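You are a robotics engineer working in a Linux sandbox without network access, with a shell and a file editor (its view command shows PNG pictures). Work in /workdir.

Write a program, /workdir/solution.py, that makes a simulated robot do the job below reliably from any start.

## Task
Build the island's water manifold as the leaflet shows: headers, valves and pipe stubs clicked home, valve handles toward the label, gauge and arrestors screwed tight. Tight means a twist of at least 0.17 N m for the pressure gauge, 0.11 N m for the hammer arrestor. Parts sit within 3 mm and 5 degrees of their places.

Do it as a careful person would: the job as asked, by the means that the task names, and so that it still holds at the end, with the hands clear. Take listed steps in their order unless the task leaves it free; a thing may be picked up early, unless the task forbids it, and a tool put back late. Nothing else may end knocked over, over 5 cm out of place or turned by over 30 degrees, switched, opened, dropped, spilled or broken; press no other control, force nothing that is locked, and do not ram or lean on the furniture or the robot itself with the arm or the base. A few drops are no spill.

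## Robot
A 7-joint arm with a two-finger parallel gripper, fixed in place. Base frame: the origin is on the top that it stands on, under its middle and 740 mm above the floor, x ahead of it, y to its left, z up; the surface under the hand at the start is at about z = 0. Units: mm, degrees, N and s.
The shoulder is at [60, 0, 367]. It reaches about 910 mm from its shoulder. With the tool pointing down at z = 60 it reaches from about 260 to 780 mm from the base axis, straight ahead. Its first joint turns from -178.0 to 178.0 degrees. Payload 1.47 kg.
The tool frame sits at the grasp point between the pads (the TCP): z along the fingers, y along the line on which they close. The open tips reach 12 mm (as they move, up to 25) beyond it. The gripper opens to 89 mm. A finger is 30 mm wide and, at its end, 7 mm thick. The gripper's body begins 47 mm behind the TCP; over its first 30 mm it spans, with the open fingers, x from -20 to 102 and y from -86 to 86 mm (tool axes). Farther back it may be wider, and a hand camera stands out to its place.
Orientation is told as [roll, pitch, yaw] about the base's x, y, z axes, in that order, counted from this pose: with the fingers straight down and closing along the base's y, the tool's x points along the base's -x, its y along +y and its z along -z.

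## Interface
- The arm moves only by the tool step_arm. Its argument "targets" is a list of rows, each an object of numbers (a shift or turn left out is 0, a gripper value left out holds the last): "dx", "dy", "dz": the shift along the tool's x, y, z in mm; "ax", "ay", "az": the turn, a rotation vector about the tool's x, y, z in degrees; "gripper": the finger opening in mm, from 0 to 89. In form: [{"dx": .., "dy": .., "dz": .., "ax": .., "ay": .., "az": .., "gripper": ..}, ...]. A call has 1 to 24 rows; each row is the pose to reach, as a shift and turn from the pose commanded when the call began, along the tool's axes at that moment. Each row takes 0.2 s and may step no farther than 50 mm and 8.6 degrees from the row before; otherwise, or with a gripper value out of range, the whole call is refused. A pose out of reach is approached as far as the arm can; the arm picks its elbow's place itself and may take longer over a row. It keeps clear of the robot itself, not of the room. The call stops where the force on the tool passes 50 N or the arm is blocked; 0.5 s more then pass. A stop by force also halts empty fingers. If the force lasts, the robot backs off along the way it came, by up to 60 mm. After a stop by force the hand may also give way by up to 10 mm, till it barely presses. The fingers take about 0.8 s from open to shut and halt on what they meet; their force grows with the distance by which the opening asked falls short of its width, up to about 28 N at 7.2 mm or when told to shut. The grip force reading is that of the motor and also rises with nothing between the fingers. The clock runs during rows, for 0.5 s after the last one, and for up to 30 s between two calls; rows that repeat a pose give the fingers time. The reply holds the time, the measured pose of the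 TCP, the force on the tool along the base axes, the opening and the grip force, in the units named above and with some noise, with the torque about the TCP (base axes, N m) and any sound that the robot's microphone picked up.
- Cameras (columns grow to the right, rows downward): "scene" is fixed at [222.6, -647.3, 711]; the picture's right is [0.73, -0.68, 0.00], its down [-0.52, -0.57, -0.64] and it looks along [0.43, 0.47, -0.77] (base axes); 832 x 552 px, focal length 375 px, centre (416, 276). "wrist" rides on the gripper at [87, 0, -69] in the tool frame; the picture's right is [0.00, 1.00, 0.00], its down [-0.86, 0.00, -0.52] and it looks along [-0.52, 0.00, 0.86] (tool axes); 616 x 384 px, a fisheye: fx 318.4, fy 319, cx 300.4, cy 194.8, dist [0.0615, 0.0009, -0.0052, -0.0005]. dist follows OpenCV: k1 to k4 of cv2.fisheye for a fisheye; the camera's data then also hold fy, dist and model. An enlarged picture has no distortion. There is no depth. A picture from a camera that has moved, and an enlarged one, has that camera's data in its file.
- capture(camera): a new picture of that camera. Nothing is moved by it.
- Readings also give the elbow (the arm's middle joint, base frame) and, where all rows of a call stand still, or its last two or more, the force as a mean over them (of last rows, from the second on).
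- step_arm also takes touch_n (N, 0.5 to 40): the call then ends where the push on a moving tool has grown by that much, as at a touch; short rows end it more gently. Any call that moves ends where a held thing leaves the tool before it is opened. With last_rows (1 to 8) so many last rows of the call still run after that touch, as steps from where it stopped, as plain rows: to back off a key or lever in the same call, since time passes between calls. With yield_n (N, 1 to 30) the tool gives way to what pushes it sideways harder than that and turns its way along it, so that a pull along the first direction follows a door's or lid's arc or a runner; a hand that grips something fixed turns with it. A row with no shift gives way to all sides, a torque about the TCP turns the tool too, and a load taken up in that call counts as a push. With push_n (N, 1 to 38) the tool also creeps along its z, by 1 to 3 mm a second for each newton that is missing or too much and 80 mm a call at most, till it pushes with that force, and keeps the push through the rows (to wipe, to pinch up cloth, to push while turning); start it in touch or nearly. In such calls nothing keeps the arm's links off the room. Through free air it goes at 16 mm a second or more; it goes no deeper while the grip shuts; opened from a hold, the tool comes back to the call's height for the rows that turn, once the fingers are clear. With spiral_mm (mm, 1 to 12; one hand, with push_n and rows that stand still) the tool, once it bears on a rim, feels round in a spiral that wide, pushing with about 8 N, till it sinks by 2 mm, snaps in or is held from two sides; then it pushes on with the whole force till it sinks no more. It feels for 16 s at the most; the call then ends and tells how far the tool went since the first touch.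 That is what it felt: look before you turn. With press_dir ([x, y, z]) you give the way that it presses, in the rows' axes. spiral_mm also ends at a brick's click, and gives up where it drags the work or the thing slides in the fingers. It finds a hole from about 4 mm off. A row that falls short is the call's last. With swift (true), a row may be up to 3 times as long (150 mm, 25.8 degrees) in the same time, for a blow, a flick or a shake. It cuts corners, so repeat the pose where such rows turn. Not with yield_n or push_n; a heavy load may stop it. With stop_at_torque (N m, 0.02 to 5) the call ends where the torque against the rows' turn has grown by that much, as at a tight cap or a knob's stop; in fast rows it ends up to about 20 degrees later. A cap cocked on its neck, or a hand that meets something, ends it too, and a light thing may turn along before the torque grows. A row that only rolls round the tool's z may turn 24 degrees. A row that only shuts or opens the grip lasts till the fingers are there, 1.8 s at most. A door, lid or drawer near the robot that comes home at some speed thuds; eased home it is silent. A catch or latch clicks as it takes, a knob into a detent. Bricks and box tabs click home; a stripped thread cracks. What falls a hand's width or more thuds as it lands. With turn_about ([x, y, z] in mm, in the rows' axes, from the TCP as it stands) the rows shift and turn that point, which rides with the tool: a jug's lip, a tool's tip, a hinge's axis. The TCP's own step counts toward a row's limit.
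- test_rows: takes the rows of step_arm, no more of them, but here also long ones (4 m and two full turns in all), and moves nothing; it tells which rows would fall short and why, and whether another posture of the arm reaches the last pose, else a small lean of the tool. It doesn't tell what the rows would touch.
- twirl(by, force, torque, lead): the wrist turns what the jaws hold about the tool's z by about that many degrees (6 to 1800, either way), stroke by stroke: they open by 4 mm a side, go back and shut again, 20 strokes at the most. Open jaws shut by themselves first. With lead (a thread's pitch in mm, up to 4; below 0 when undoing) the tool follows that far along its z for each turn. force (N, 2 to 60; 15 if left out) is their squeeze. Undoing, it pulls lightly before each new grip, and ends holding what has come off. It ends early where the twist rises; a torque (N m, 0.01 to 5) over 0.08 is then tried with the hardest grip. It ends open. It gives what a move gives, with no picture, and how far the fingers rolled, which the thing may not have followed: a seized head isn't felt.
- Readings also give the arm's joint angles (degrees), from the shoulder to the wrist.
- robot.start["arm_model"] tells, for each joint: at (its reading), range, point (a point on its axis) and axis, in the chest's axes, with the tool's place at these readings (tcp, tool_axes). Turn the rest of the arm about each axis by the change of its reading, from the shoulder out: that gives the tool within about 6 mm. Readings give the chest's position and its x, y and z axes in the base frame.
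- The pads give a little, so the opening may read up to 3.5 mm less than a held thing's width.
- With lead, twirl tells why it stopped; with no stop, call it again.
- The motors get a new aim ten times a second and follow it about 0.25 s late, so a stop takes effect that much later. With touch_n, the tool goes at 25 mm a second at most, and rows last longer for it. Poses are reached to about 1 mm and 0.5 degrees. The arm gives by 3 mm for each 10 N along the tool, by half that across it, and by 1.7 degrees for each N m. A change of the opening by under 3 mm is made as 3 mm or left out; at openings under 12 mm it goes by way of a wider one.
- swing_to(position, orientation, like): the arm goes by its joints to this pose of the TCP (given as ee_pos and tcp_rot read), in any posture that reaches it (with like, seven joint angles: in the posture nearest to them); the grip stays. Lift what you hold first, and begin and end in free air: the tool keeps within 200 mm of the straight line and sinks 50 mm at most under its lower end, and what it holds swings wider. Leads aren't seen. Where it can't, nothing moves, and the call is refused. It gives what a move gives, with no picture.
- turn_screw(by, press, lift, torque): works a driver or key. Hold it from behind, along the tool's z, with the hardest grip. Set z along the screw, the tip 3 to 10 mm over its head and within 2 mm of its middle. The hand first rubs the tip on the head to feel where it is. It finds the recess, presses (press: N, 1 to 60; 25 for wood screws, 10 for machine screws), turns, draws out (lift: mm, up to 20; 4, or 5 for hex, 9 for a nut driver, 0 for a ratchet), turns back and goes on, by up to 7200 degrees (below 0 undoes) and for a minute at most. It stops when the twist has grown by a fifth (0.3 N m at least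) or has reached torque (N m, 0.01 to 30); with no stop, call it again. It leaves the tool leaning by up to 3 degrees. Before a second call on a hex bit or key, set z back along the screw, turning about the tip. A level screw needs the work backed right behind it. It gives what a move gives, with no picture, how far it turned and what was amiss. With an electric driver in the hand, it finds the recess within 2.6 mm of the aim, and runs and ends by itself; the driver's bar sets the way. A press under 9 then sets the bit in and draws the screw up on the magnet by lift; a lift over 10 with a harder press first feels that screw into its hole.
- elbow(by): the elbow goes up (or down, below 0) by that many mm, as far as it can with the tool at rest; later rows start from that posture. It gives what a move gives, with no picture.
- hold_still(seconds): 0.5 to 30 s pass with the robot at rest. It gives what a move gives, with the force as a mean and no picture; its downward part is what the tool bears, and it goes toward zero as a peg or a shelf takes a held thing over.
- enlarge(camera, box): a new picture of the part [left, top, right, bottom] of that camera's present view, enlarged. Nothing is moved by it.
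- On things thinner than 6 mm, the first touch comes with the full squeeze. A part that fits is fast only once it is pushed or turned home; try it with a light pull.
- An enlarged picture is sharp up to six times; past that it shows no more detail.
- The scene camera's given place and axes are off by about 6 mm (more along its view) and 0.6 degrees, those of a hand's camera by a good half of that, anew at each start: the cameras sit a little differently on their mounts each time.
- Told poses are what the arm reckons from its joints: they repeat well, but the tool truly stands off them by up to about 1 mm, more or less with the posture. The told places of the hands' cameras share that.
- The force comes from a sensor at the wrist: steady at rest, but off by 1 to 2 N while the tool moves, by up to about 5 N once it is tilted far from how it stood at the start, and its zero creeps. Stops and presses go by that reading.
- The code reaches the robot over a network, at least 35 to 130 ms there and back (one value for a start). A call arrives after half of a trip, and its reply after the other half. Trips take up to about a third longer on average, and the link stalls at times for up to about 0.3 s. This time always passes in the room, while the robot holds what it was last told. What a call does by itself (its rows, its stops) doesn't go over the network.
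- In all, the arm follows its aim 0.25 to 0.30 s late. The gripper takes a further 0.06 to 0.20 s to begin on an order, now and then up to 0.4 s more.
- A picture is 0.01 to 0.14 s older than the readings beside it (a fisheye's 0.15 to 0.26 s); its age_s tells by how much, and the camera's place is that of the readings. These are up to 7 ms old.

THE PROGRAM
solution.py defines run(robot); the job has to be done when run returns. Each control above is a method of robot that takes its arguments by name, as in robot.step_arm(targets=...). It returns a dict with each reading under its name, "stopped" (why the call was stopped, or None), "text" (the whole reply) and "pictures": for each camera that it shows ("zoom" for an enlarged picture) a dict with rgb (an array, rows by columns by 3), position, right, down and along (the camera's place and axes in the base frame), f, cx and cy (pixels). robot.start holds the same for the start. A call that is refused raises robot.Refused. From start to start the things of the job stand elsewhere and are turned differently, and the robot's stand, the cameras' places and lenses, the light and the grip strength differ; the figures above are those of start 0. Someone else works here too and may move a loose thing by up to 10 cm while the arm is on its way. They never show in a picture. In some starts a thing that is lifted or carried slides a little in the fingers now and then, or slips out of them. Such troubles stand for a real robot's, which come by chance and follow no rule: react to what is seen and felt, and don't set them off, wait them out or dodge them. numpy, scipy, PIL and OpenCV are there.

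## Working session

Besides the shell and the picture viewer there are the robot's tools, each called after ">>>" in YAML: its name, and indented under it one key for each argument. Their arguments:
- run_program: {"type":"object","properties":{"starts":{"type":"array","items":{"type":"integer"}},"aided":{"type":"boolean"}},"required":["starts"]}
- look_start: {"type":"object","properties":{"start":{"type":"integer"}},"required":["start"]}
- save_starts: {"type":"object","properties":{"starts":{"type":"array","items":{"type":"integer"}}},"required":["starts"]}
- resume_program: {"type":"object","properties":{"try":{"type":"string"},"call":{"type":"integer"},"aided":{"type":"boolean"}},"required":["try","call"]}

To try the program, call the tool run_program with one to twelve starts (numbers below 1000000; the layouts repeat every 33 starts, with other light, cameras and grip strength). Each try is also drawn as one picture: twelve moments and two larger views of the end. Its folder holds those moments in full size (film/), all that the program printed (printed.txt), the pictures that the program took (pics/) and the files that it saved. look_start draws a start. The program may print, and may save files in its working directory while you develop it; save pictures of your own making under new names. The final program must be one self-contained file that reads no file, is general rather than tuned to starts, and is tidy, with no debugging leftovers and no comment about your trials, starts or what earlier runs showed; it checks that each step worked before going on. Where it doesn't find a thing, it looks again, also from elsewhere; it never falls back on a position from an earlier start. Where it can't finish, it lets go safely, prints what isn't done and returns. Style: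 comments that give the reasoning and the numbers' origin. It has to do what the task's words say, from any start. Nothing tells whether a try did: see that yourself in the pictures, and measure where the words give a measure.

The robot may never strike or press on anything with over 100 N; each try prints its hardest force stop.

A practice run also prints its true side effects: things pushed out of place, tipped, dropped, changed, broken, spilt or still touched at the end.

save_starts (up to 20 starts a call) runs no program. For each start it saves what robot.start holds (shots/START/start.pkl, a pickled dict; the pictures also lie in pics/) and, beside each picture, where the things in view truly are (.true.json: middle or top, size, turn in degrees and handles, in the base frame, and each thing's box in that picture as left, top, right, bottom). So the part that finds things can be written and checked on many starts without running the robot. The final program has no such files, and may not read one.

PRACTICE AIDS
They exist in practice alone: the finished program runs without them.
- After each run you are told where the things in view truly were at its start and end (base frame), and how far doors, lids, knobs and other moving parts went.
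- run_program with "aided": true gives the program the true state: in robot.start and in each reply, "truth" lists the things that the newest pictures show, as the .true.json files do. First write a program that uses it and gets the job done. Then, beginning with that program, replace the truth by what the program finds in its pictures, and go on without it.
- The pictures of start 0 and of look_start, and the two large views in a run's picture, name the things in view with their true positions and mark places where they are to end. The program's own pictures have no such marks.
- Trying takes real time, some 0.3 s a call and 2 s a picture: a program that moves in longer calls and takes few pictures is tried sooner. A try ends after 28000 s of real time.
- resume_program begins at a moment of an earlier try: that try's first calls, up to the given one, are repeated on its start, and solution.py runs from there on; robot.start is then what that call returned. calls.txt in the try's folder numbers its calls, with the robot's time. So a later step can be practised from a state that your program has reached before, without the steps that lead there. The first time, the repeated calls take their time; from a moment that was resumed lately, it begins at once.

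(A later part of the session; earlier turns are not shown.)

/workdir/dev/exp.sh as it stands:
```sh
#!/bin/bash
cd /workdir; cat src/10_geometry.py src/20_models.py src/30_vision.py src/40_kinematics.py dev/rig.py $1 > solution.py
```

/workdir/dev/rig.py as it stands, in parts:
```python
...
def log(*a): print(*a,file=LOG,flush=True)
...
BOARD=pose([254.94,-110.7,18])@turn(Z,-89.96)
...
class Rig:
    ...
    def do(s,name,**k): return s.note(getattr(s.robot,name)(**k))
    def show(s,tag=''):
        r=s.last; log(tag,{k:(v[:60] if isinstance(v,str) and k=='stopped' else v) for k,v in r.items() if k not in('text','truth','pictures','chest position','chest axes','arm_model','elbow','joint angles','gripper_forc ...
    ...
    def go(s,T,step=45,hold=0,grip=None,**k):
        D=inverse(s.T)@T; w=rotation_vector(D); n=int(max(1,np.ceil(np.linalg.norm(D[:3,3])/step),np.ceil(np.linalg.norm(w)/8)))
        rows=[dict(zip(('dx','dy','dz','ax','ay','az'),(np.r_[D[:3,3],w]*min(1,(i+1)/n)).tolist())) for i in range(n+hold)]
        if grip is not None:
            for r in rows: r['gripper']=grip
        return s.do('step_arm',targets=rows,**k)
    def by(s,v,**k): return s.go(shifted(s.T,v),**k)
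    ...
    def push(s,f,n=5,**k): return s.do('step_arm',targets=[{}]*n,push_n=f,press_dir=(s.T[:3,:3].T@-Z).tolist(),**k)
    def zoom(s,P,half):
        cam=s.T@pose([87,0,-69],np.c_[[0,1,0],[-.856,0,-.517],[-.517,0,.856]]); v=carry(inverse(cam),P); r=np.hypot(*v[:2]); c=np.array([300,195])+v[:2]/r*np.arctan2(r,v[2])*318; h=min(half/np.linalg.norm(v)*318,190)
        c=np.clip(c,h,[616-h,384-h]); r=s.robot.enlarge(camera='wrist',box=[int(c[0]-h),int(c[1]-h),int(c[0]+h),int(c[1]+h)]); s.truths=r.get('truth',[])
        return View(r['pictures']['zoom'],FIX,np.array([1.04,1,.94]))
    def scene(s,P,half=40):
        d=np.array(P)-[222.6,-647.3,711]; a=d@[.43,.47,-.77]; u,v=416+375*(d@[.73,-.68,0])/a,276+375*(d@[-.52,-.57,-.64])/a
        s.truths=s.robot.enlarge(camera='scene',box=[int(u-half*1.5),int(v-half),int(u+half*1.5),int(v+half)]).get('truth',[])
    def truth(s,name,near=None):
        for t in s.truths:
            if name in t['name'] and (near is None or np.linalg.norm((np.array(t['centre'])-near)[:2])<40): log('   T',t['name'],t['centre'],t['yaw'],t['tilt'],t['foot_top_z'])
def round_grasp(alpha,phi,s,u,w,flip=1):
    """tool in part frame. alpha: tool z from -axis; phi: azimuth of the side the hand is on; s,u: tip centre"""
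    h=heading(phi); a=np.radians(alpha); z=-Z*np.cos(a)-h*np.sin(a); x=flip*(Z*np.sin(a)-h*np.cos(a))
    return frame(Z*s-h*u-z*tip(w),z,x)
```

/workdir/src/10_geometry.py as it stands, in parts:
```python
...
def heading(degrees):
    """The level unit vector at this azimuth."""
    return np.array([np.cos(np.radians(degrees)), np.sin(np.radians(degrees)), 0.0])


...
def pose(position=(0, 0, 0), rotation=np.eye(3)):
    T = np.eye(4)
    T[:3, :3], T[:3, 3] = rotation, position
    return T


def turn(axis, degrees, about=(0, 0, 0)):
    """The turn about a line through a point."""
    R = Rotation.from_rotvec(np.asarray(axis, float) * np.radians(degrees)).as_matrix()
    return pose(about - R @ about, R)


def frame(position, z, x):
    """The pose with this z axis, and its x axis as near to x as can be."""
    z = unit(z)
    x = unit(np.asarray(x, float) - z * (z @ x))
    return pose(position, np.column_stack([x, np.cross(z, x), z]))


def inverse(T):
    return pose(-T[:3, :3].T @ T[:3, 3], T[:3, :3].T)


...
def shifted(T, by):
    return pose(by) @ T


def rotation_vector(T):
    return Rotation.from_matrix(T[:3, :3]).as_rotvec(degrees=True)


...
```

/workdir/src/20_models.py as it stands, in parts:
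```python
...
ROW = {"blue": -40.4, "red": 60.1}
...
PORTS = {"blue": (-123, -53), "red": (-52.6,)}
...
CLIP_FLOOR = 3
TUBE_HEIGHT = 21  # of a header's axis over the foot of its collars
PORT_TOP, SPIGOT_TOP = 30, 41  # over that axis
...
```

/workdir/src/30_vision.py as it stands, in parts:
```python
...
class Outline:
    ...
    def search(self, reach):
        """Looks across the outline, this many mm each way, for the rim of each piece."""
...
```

```bash
cd /workdir; cat > /tmp/e2.py <<'E'
import re
def run(robot):
    a=Rig(robot); np.set_printoptions(precision=1)
    def test(Ts):
        rows=[]
        for T in Ts:
            D=inverse(a.T)@T; rows.append(dict(zip(('dx','dy','dz','ax','ay','az'),np.r_[D[:3,3],rotation_vector(D)].tolist())))
        return robot.test_rows(targets=rows)['text']
    G=round_grasp(0,0,0,0,50)
    S=BOARD@pose([PORTS['blue'][0],ROW['blue'],CLIP_FLOOR+TUBE_HEIGHT+PORT_TOP+25.5])@turn(Z,270)
    a.go(shifted(S@G,[0,0,40]),hold=2); a.show('over')
    for z in (100,110,120,130,140,160):
        o=[]
        for h in (-20,0,20,40,60,80,100,120):
            P=[214.5,12.3,z]
            t=test([frame([214.5,12.3,200],-Z,heading(0)),frame([260,12.3,200],-Z,heading(h)),frame([260,12.3,z],-Z,heading(h)),frame([230,12.3,z],-Z,heading(h))]+[frame([x,12.3,z],-Z,heading(h)) for x in range(226,190,-2)])
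            m=re.search(r'row (\d+)',t); o.append((str(226-2*(int(m[1])-6))+('b' if 'body' in t else 'j')) if m else 'ok')
        log(z,*o)
    a.go(shifted(S@G,[0,0,15]),hold=2); a.show('over'); log(a.q,(S@G)[:3,3]); a.zoom(S[:3,3],50); a.truth('gauge')
    a.by([0,0,-30],step=3,touch_n=4); a.show('touch'); a.push(8); a.show('push'); a.scene(S[:3,3],25); a.truth('pressure')
    a.do('hold_still',seconds=.5); assert a.T[2,3]<(S@G)[2,3]+2
    for i in range(2):
        r=a.do('twirl',by=1800,force=15,torque=.25,lead=1.4); a.show('twirl'); log(a.q); a.scene(S[:3,3],25); a.truth('pressure')
    a.by([0,0,100]); a.do('hold_still',seconds=.5)
E
dev/exp.sh /tmp/e2.py
```

```text
(no output)
```

>>> resume_program:
  try: "019_start0"
  call: 71
  aided: true

```text
start 0: the program crashed; ended at 118 s after 55 calls; force stops 0; side effects: water gauge is still touched; picture: runs/021_start0/film.png
truly, at the start (base frame, mm): cold header middle [355.0, 150.0, 31.0], turned -2.0 degrees; hot header middle [281.0, 221.0, 31.0], turned -4.0 degrees; hammer arrestor middle [294.0, 121.0, 12.0], turned -80.0 degrees; hammer arrestor middle [464.0, 254.0, 13.0], turned -53.0 degrees; pressure gauge middle [353.0, 407.0, 26.0], turned -11.0 degrees; blue valve middle [415.0, -298.0, 13.0], turned 64.0 degrees; blue valve middle [280.0, -329.0, 13.0], turned -110.0 degrees; blue valve middle [412.0, -233.0, 13.0], turned 144.0 degrees; red valve middle [543.0, -411.0, 13.0], turned -157.0 degrees; red valve middle [396.0, -110.0, 13.0], turned -5.0 degrees; blue pipe stub middle [118.0, -429.0, 48.0], turned -102.0 degrees; blue pipe stub middle [216.0, -450.0, 48.0], turned -102.0 degrees; blue pipe stub middle [314.0, -471.0, 48.0], turned -102.0 degrees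; red pipe stub middle [167.0, -439.0, 48.0], turned -102.0 degrees; red pipe stub middle [265.0, -460.0, 48.0], turned -102.0 degrees; gauge holder middle [310.0, 315.0, 12.0], turned -90.0 degrees
truly, at the end (base frame, mm): cold header middle [215.0, -104.0, 52.0], turned -90.0 degrees; hot header middle [315.0, -140.0, 52.0], turned -90.0 degrees; hammer arrestor middle [294.0, 121.0, 12.0], turned -80.0 degrees; hammer arrestor middle [464.0, 254.0, 13.0], turned -53.0 degrees; pressure gauge middle [215.0, 12.0, 100.0], turned -59.0 degrees; blue valve middle [415.0, -298.0, 13.0], turned 64.0 degrees; blue valve middle [280.0, -329.0, 13.0], turned -110.0 degrees; blue valve middle [412.0, -233.0, 13.0], turned 144.0 degrees; red valve middle [543.0, -411.0, 13.0], turned -157.0 degrees; red valve middle [396.0, -110.0, 13.0], turned -5.0 degrees; blue pipe stub middle [118.0, -429.0, 48.0], turned -102.0 degrees; blue pipe stub middle [216.0, -450.0, 48.0], turned -102.0 degrees; blue pipe stub middle [314.0, -471.0, 48.0], turned -102.0 degrees; red pipe stub middle [167.0, -439.0, 48.0], turned -102.0 degrees; red pipe stub middle [265.0, -460.0, 48.0], turned -102.0 degrees; gauge holder middle [310.0, 315.0, 12.0], turned -90.0 degrees
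Traceback (most recent call last):
  File "solution.py", line 595, in run
    a.do('hold_still',seconds=.5); assert a.T[2,3]<(S@G)[2,3]+2
                                          ^^^^^^^^^^^^^^^^^^^^^
AssertionError
```

```bash
cd /workdir/runs; for d in $(ls -d * | tail -1); do echo $d; cut -c1-620 $d/log.txt; tail -12 $d/calls.txt; ls $d/pics; done
```

```text
021_start0
over {'t': 110.2, 'ee_pos': [214.2, 12.9, 160.2], 'tcp_rot': [0.0, -0.4, 179.9], 'force': [0.1, 0.1, -0.3], 'mean force': [0.1, -0.09, -1.45], 'torque': [-0.02, 0.01, -0.01], 'width': 50.0}
100 214b 202b 198b 198b 198b 232j 232j 232j
110 230b 218j 220b 220b 232j 232j 232j 232j
120 230b 230b 230b 232j 232j 232j 232j 232j
130 230b ok ok 232j 232j 232j 232j 232j
140 ok ok ok 232j 232j 232j 232j 232j
160 ok ok ok ok ok 200b 204b 196b
over {'t': 114.6, 'ee_pos': [214.3, 12.5, 134.6], 'tcp_rot': [0.2, 0.0, -179.8], 'force': [-0.3, 0.3, -0.8], 'mean force': [0.01, -0.24, -1.29], 'torque': [-0.04, -0.05, 0.0], 'width': 50.0}
[ -58.3  -12.    53.1  163.6 -157.6  -25.4  153.5] [214.5  12.3 120.1]
   T pressure gauge [216.0, 12.0, 112.0] -59.0 0 [86.0, 137.0]
   T gauge holder [310.0, 315.0, 12.0] -90.0 0 [0.0, 24.0]
touch {'stopped': "stopped in row 6: the arm was blocked (arm near the robot's ", 't': 116.3, 'ee_pos': [213.7, 12.0, 124.3], 'tcp_rot': [0.2, 0.0, -179.7], 'force': [-0.1, 0.1, -0.8], 'torque': [-0.01, -0.01, 0.0], 'width': 50.0, 'stops so far': 1}
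push {'stopped': "stopped in row 3: the arm was blocked (arm near the robot's ", 't': 117.3, 'ee_pos': [213.6, 12.5, 122.3], 'tcp_rot': [0.2, 0.0, -179.7], 'force': [0.0, 0.1, -0.6], 'mean force': [-0.07, -0.01, -0.76], 'torque': [-0.02, 0.0, 0.0], 'width': 50.0, 'stops so far': 2}
   T pressure gauge [215.0, 12.0, 100.0] -59.0 0 [74.0, 125.0]
115 112.8 s test_rows
116 112.8 s test_rows
117 112.9 s test_rows
118 113.0 s test_rows
119 113.0 s test_rows
120 113.1 s test_rows
121 114.6 s step_arm
122 114.6 s enlarge
123 116.3 s step_arm
124 117.3 s step_arm
125 117.4 s enlarge
126 118.4 s hold_still
144_zoom.json
144_zoom.png
147_zoom.json
147_zoom.png
```

```bash
cd /workdir/runs; ls 021_start0/film | tail -4; python3 - <<'E'
from PIL import Image
import glob
f=sorted(glob.glob('/workdir/runs/021_start0/film/*'))
im=Image.open(f[-3] if 'wrist' in f[-1] else f[-1]); print(f,im.size)
a=Image.open('/workdir/runs/021_start0/film.png'); print(a.size)
a=a.crop((0,600,1280,1000)).resize((1920,600)); b=Image.open('/workdir/runs/021_start0/pics/147_zoom.png'); c=Image.open('/workdir/runs/021_start0/pics/144_zoom.png')
o=Image.new('RGB',(1920,1230)); o.paste(a,(0,0)); o.paste(b,(0,600)); o.paste(c,(900,600)); o.save('/tmp/a.png')
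E
```

```text
08_115s.png
09_118s.png
10_118s.png
11_118s.png
['/workdir/runs/021_start0/film/00_108s.png', '/workdir/runs/021_start0/film/01_108s.png', '/workdir/runs/021_start0/film/02_108s.png', '/workdir/runs/021_start0/film/03_115s.png', '/workdir/runs/021_start0/film/04_115s.png', '/workdir/runs/021_start0/film/05_115s.png', '/workdir/runs/021_start0/film/06_115s.png', '/workdir/runs/021_start0/film/07_115s.png', '/workdir/runs/021_start0/film/08_115s.png', '/workdir/runs/021_start0/film/09_118s.png', '/workdir/runs/021_start0/film/10_118s.png', '/workdir/runs/021_start0/film/11_118s.png'] (640, 400)
(1280, 1000)
```

View /tmp/a.png

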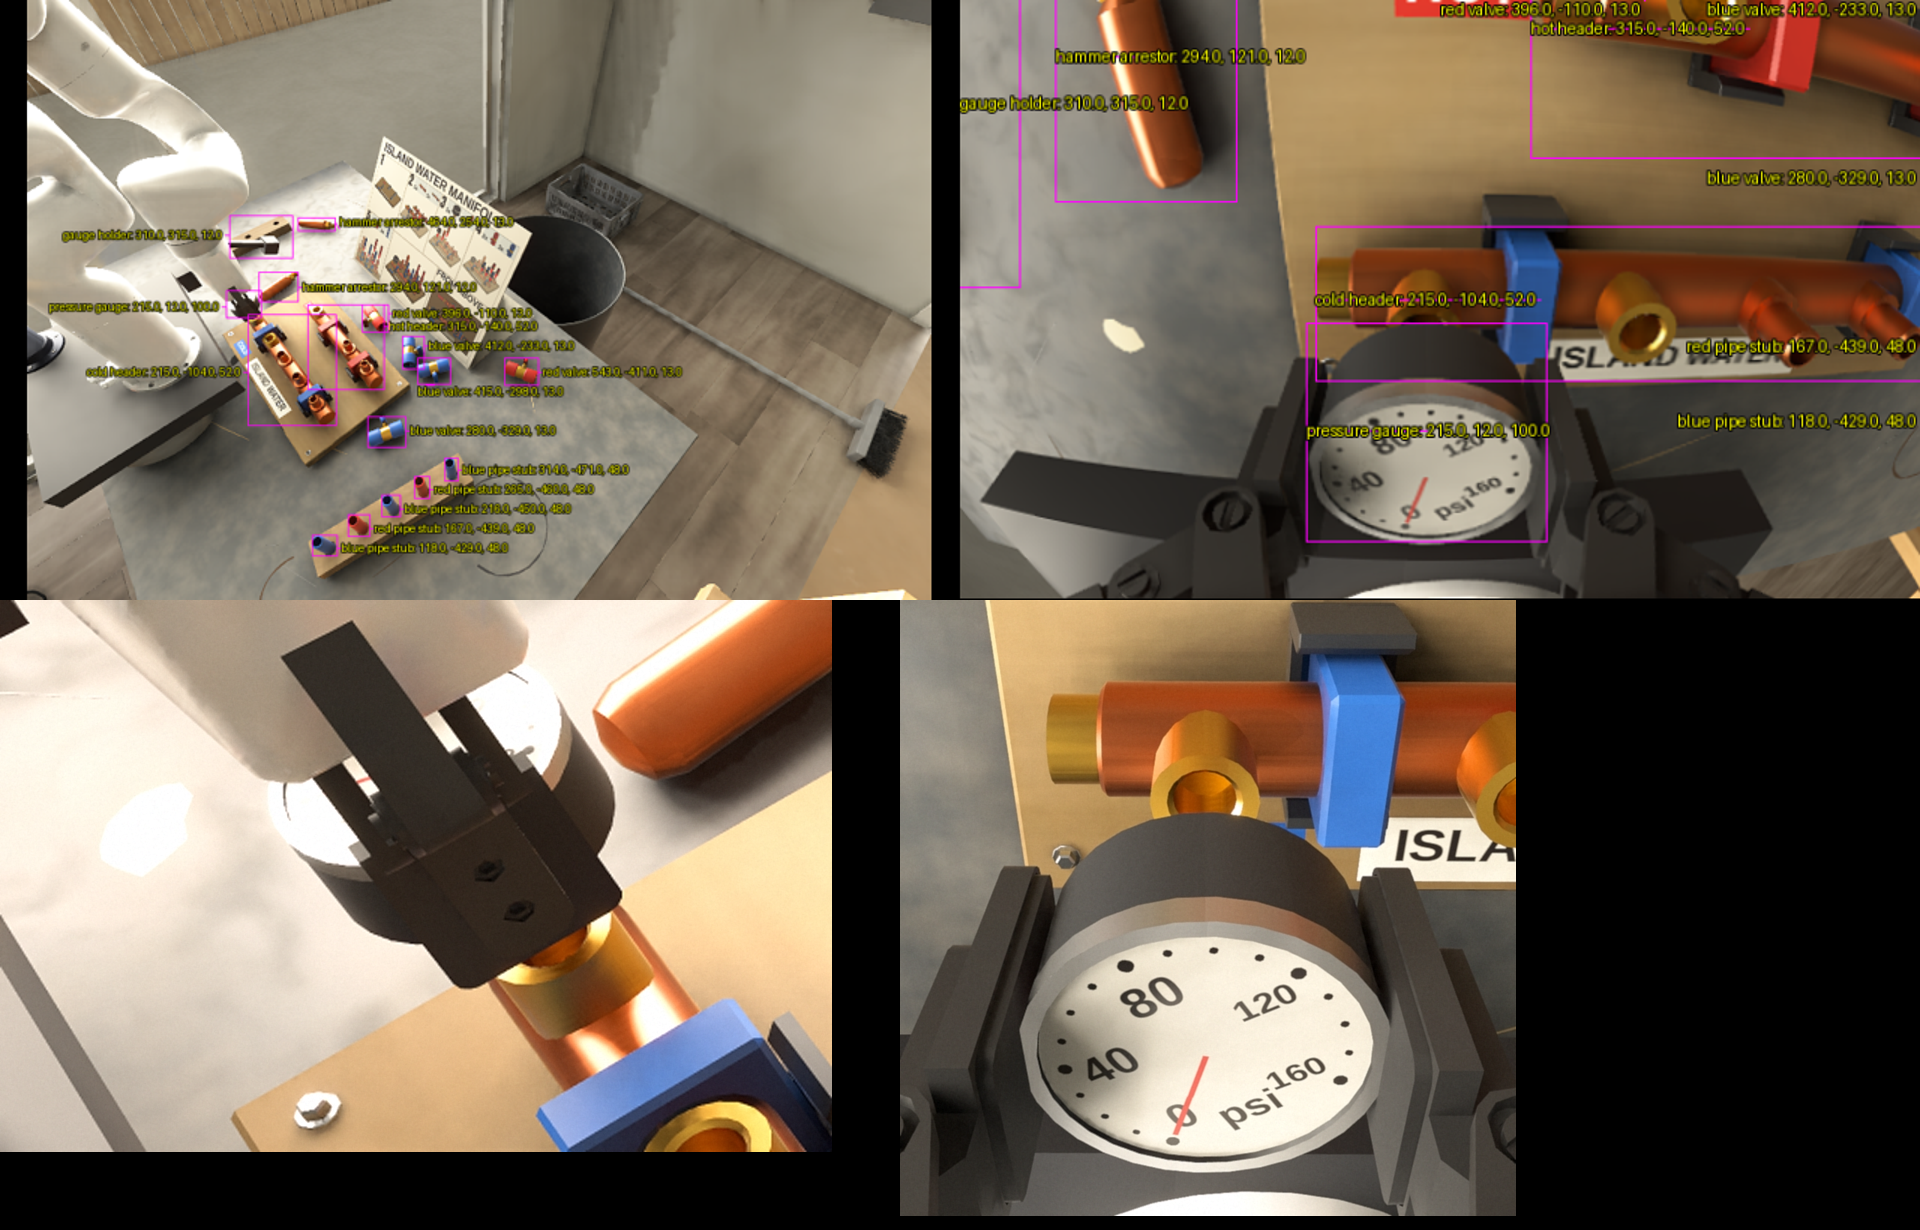

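```bash
cd /workdir; ls; ls src dev runs; wc -l src/*.py dev/*.py
```

```text
dev
pics
runs
shots
solution.py
src
start0
dev:
base0.py
cal0.py
core0.py
exp.sh
fix0.npy
fix0b.npy
kin0.py
lib.py
mont.py
rig.py
vis0.py

runs:
002_start1
004_start0
005_start0
006_start0
007_start100
007_start101
007_start102
007_start103
007_start106
007_start108
007_start109
007_start111
007_start116
007_start119
007_start120
007_start121
008_start0
009_start0
010_start0
011_start0
012_start0
013_start0
014_start0
015_start0
016_start0
017_start0
018_start0
019_start0
020_start0
021_start0

src:
10_geometry.py
20_models.py
30_vision.py
40_kinematics.py
  125 src/10_geometry.py
   79 src/20_models.py
  221 src/30_vision.py
   90 src/40_kinematics.py
   26 dev/base0.py
   43 dev/cal0.py
  114 dev/core0.py
   17 dev/kin0.py
   66 dev/lib.py
   14 dev/mont.py
   59 dev/rig.py
   42 dev/vis0.py
  896 total
```

```bash
cd /workdir; cat src/10_geometry.py src/20_models.py
```

```text
import itertools

import cv2
import numpy as np
from scipy.ndimage import distance_transform_edt, map_coordinates
from scipy.spatial import ConvexHull
from scipy.spatial.transform import Rotation

# ---------------------------------------------------------------------------------------------
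# Poses (4 x 4 matrices; mm and degrees)
# ---------------------------------------------------------------------------------------------

X, Y, Z = np.eye(3)


def unit(v):
    v = np.asarray(v, float)
    return v / (np.linalg.norm(v, axis=-1, keepdims=True) + 1e-12)


def heading(degrees):
    """The level unit vector at this azimuth."""
    return np.array([np.cos(np.radians(degrees)), np.sin(np.radians(degrees)), 0.0])


def azimuth(v):
    return np.degrees(np.arctan2(v[1], v[0]))


def angle_between(a, b):
    return np.degrees(np.arccos(np.clip(unit(a) @ unit(b), -1, 1)))


def pose(position=(0, 0, 0), rotation=np.eye(3)):
    T = np.eye(4)
    T[:3, :3], T[:3, 3] = rotation, position
    return T


def turn(axis, degrees, about=(0, 0, 0)):
    """The turn about a line through a point."""
    R = Rotation.from_rotvec(np.asarray(axis, float) * np.radians(degrees)).as_matrix()
    return pose(about - R @ about, R)


def frame(position, z, x):
    """The pose with this z axis, and its x axis as near to x as can be."""
    z = unit(z)
    x = unit(np.asarray(x, float) - z * (z @ x))
    return pose(position, np.column_stack([x, np.cross(z, x), z]))


def inverse(T):
    return pose(-T[:3, :3].T @ T[:3, 3], T[:3, :3].T)


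def carry(T, points):
    return np.asarray(points, float) @ T[:3, :3].T + T[:3, 3]


def shifted(T, by):
    return pose(by) @ T


def rotation_vector(T):
    return Rotation.from_matrix(T[:3, :3]).as_rotvec(degrees=True)


def blend(A, B, share):
    """The pose that lies this share of the straight way from A to B."""
    step = inverse(A) @ B
    part = Rotation.from_rotvec(rotation_vector(step) * share, degrees=True).as_matrix()
    return A @ pose(step[:3, 3] * share, part)


def ramp(value, zero, one):
    """Rises from 0 to 1 as value goes from zero to one."""
    return np.clip((value - zero) / (one - zero), 0, 1)


class Solid:
    """A convex piece of a thing, in one colour."""

    def __init__(self, colour, corners):
        self.colour = colour
        self.corners = np.asarray(corners, float)
        self.planes = np.unique(ConvexHull(self.corners).equations.round(4), axis=0)
        self.middle = (self.corners.min(0) + self.corners.max(0)) / 2
        self.radius = np.linalg.norm(self.corners - self.middle, axis=1).max()

    def distance(self, origins, directions):
        """How far each ray goes till it enters the piece; inf where it misses."""
        origins, directions = np.broadcast_arrays(origins, directions)
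        found = np.full(len(origins), np.inf)
        near = np.linalg.norm(np.cross(self.middle - origins, directions), axis=1) < self.radius
        slope = directions[near] @ self.planes[:, :3].T
        slope[np.abs(slope) < 1e-9] = 1e-9
        reach = -(origins[near] @ self.planes[:, :3].T + self.planes[:, 3]) / slope
        enter = np.where(slope < 0, reach, -np.inf).max(1)
        leave = np.where(slope > 0, reach, np.inf).min(1)
        found[near] = np.where((enter < leave) & (enter > 0), enter, np.inf)
        return found


def lathe(colour, profile, origin=(0, 0, 0), axis=Z, sides=24):
    """A turned piece from (height, radius) pairs."""
    a = np.arange(sides) * 2 * np.pi / sides
    rings = [np.column_stack([r * np.cos(a), r * np.sin(a), np.full(sides, h)]) for h, r in profile]
    return Solid(colour, carry(frame(origin, axis, np.roll(axis, 1)), np.vstack(rings)))


def box(colour, xs, ys, zs):
    return Solid(colour, list(itertools.product(xs, ys, zs)))


def first_hit(bodies, origins, directions):
    """For each ray: the distance to the nearest piece of (solids, pose) pairs, and its number."""
    distances = []
    for solids, T in bodies:
        own_origins, own_directions = carry(inverse(T), origins), directions @ T[:3, :3]
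        distances += [solid.distance(own_origins, own_directions) for solid in solids]
    distances = np.array(distances)
    nearest = distances.min(0)
    return nearest, np.where(np.isfinite(nearest), distances.argmin(0), -1)


# ---------------------------------------------------------------------------------------------
# The shapes of the things, measured from close pictures (mm)
# ---------------------------------------------------------------------------------------------

# Board frame: origin in the middle of its top, x along the headers toward their caps, y away from
# the ISLAND WATER label. The leaflet has the cold (blue) header next to that label, both brass
# inlets at the COLD and HOT tags, and the gauge on the cold header's outer port.
BOARD_TOP = 18
ROW = {"blue": -40.4, "red": 60.1}
CLIPS = {"blue": (-88, 96), "red": (-14, 96)}
PORTS = {"blue": (-123, -53), "red": (-52.6,)}
SPIGOTS = {"blue": (4.8, 64.8, 124.8), "red": (64.8, 124.8)}
HEADER_MIDDLE = {"blue": -6, "red": 31}
HEADER_LENGTH = {"blue": 308, "red": 236}
CLIP_FLOOR = 3
TUBE_HEIGHT = 21  # of a header's axis over the foot of its collars
PORT_TOP, SPIGOT_TOP = 30, 41  # over that axis


def board_shape():
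    solids = [box("wood", (-180, 180), (-108, 108), (-BOARD_TOP, 0)),
              box("white", (-75.3, 75.5), (-104, -79.8), (0, 0.3)),
              box("blue", (-138.3, -93), (-101.9, -81.9), (0, 0.3)),
              box("red", (-134, -89), (50.1, 70.1), (0, 0.3))]
    wall = ((27, 0), (27, 24), (23.5, 24), (20.5, 18), (20.5, 0))
    for colour, y in ROW.items():
        for x in CLIPS[colour]:
            ends = (x - 13.4, x + 13.4)
            solids.append(box("black", ends, (y - 27, y + 27), (0, 9.5)))
            solids += [Solid("black", [(end, y + side * b, h) for end in ends for b, h in wall])
                       for side in (-1, 1)]
    return solids


def header_shape(colour):
    """Origin on the tube's axis at half its length; x toward the cap, z along the spigots."""
    half, middle = HEADER_LENGTH[colour] / 2, HEADER_MIDDLE[colour]
    solids = [lathe("copper", [(12.6 - half, 14.2), (half - 10, 14.2)], axis=X),
              lathe("copper", [(half - 10, 15.2), (half, 15.2)], axis=X),
              lathe("brass", [(-half, 11), (12.6 - half, 11)], axis=X)]
    solids += [box(colour, (x - middle - 7.7, x - middle + 7.7), (-19.8, 19.8), (-TUBE_HEIGHT, 18.5))
               for x in CLIPS[colour]]
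    solids += [lathe("brass", [(8, 11.8), (PORT_TOP, 11.8)], (x - middle, 0, 0)) for x in PORTS[colour]]
    for x in SPIGOTS[colour]:
        foot = (x - middle, 0, 0)
        solids += [lathe("copper", [(8, 11), (19, 11), (22, 8)], foot),
                   lathe("copper", [(22, 7.9), (SPIGOT_TOP - 1.5, 7.9), (SPIGOT_TOP, 7)], foot)]
    return solids


def valve_shape(colour):
    """Origin in the middle; z along the bore, x toward the handle. Its two ends are alike."""
    cuff = np.array([(8.3, 12), (9.8, 13.15), (28.8, 13.15), (30, 12.2)])
    return [lathe(colour, cuff), lathe(colour, cuff * [-1, 1]),
            lathe("brass", [(-8.3, 11.4), (0, 12.3), (8.3, 11.4)]),
            lathe("brass", [(9, 3.9), (18.5, 3.9)], axis=X, sides=8),
            lathe(colour, [(-14, 2.6), (-12, 4.8), (12, 4.8), (14, 2.6)], (23, 0, 0), Y, sides=8)]


def stub_shape(colour):
    """Origin in the middle; z along the pipe."""
    return [lathe(colour, [(-40, 8), (40, 8)])]


def arrestor_shape():
    """Origin in the middle; the thread is at the lower end of z."""
    return [lathe("copper", [(-29, 9), (-24, 12.5), (41, 12.5), (47, 10), (49, 6)]),
            lathe("brass", [(-38, 9.6), (-29, 9.6)]),
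            lathe("brass", [(-49, 5), (-47.5, 6.4), (-38, 6.4)])]


def gauge_shape():
    """Origin in the middle; the thread is at the lower end of z, the dial at the upper."""
    return [lathe("black", [(2, 25), (19.5, 25)]),
            lathe("plain", [(19.5, 25.4), (25, 25.4)]),
            lathe("white", [(25, 25.4), (25.5, 25.4)]),
            lathe("brass", [(-14.5, 9), (2, 9)]),
            lathe("brass", [(-25.5, 5), (-24, 6.4), (-14.5, 6.4)])]
```

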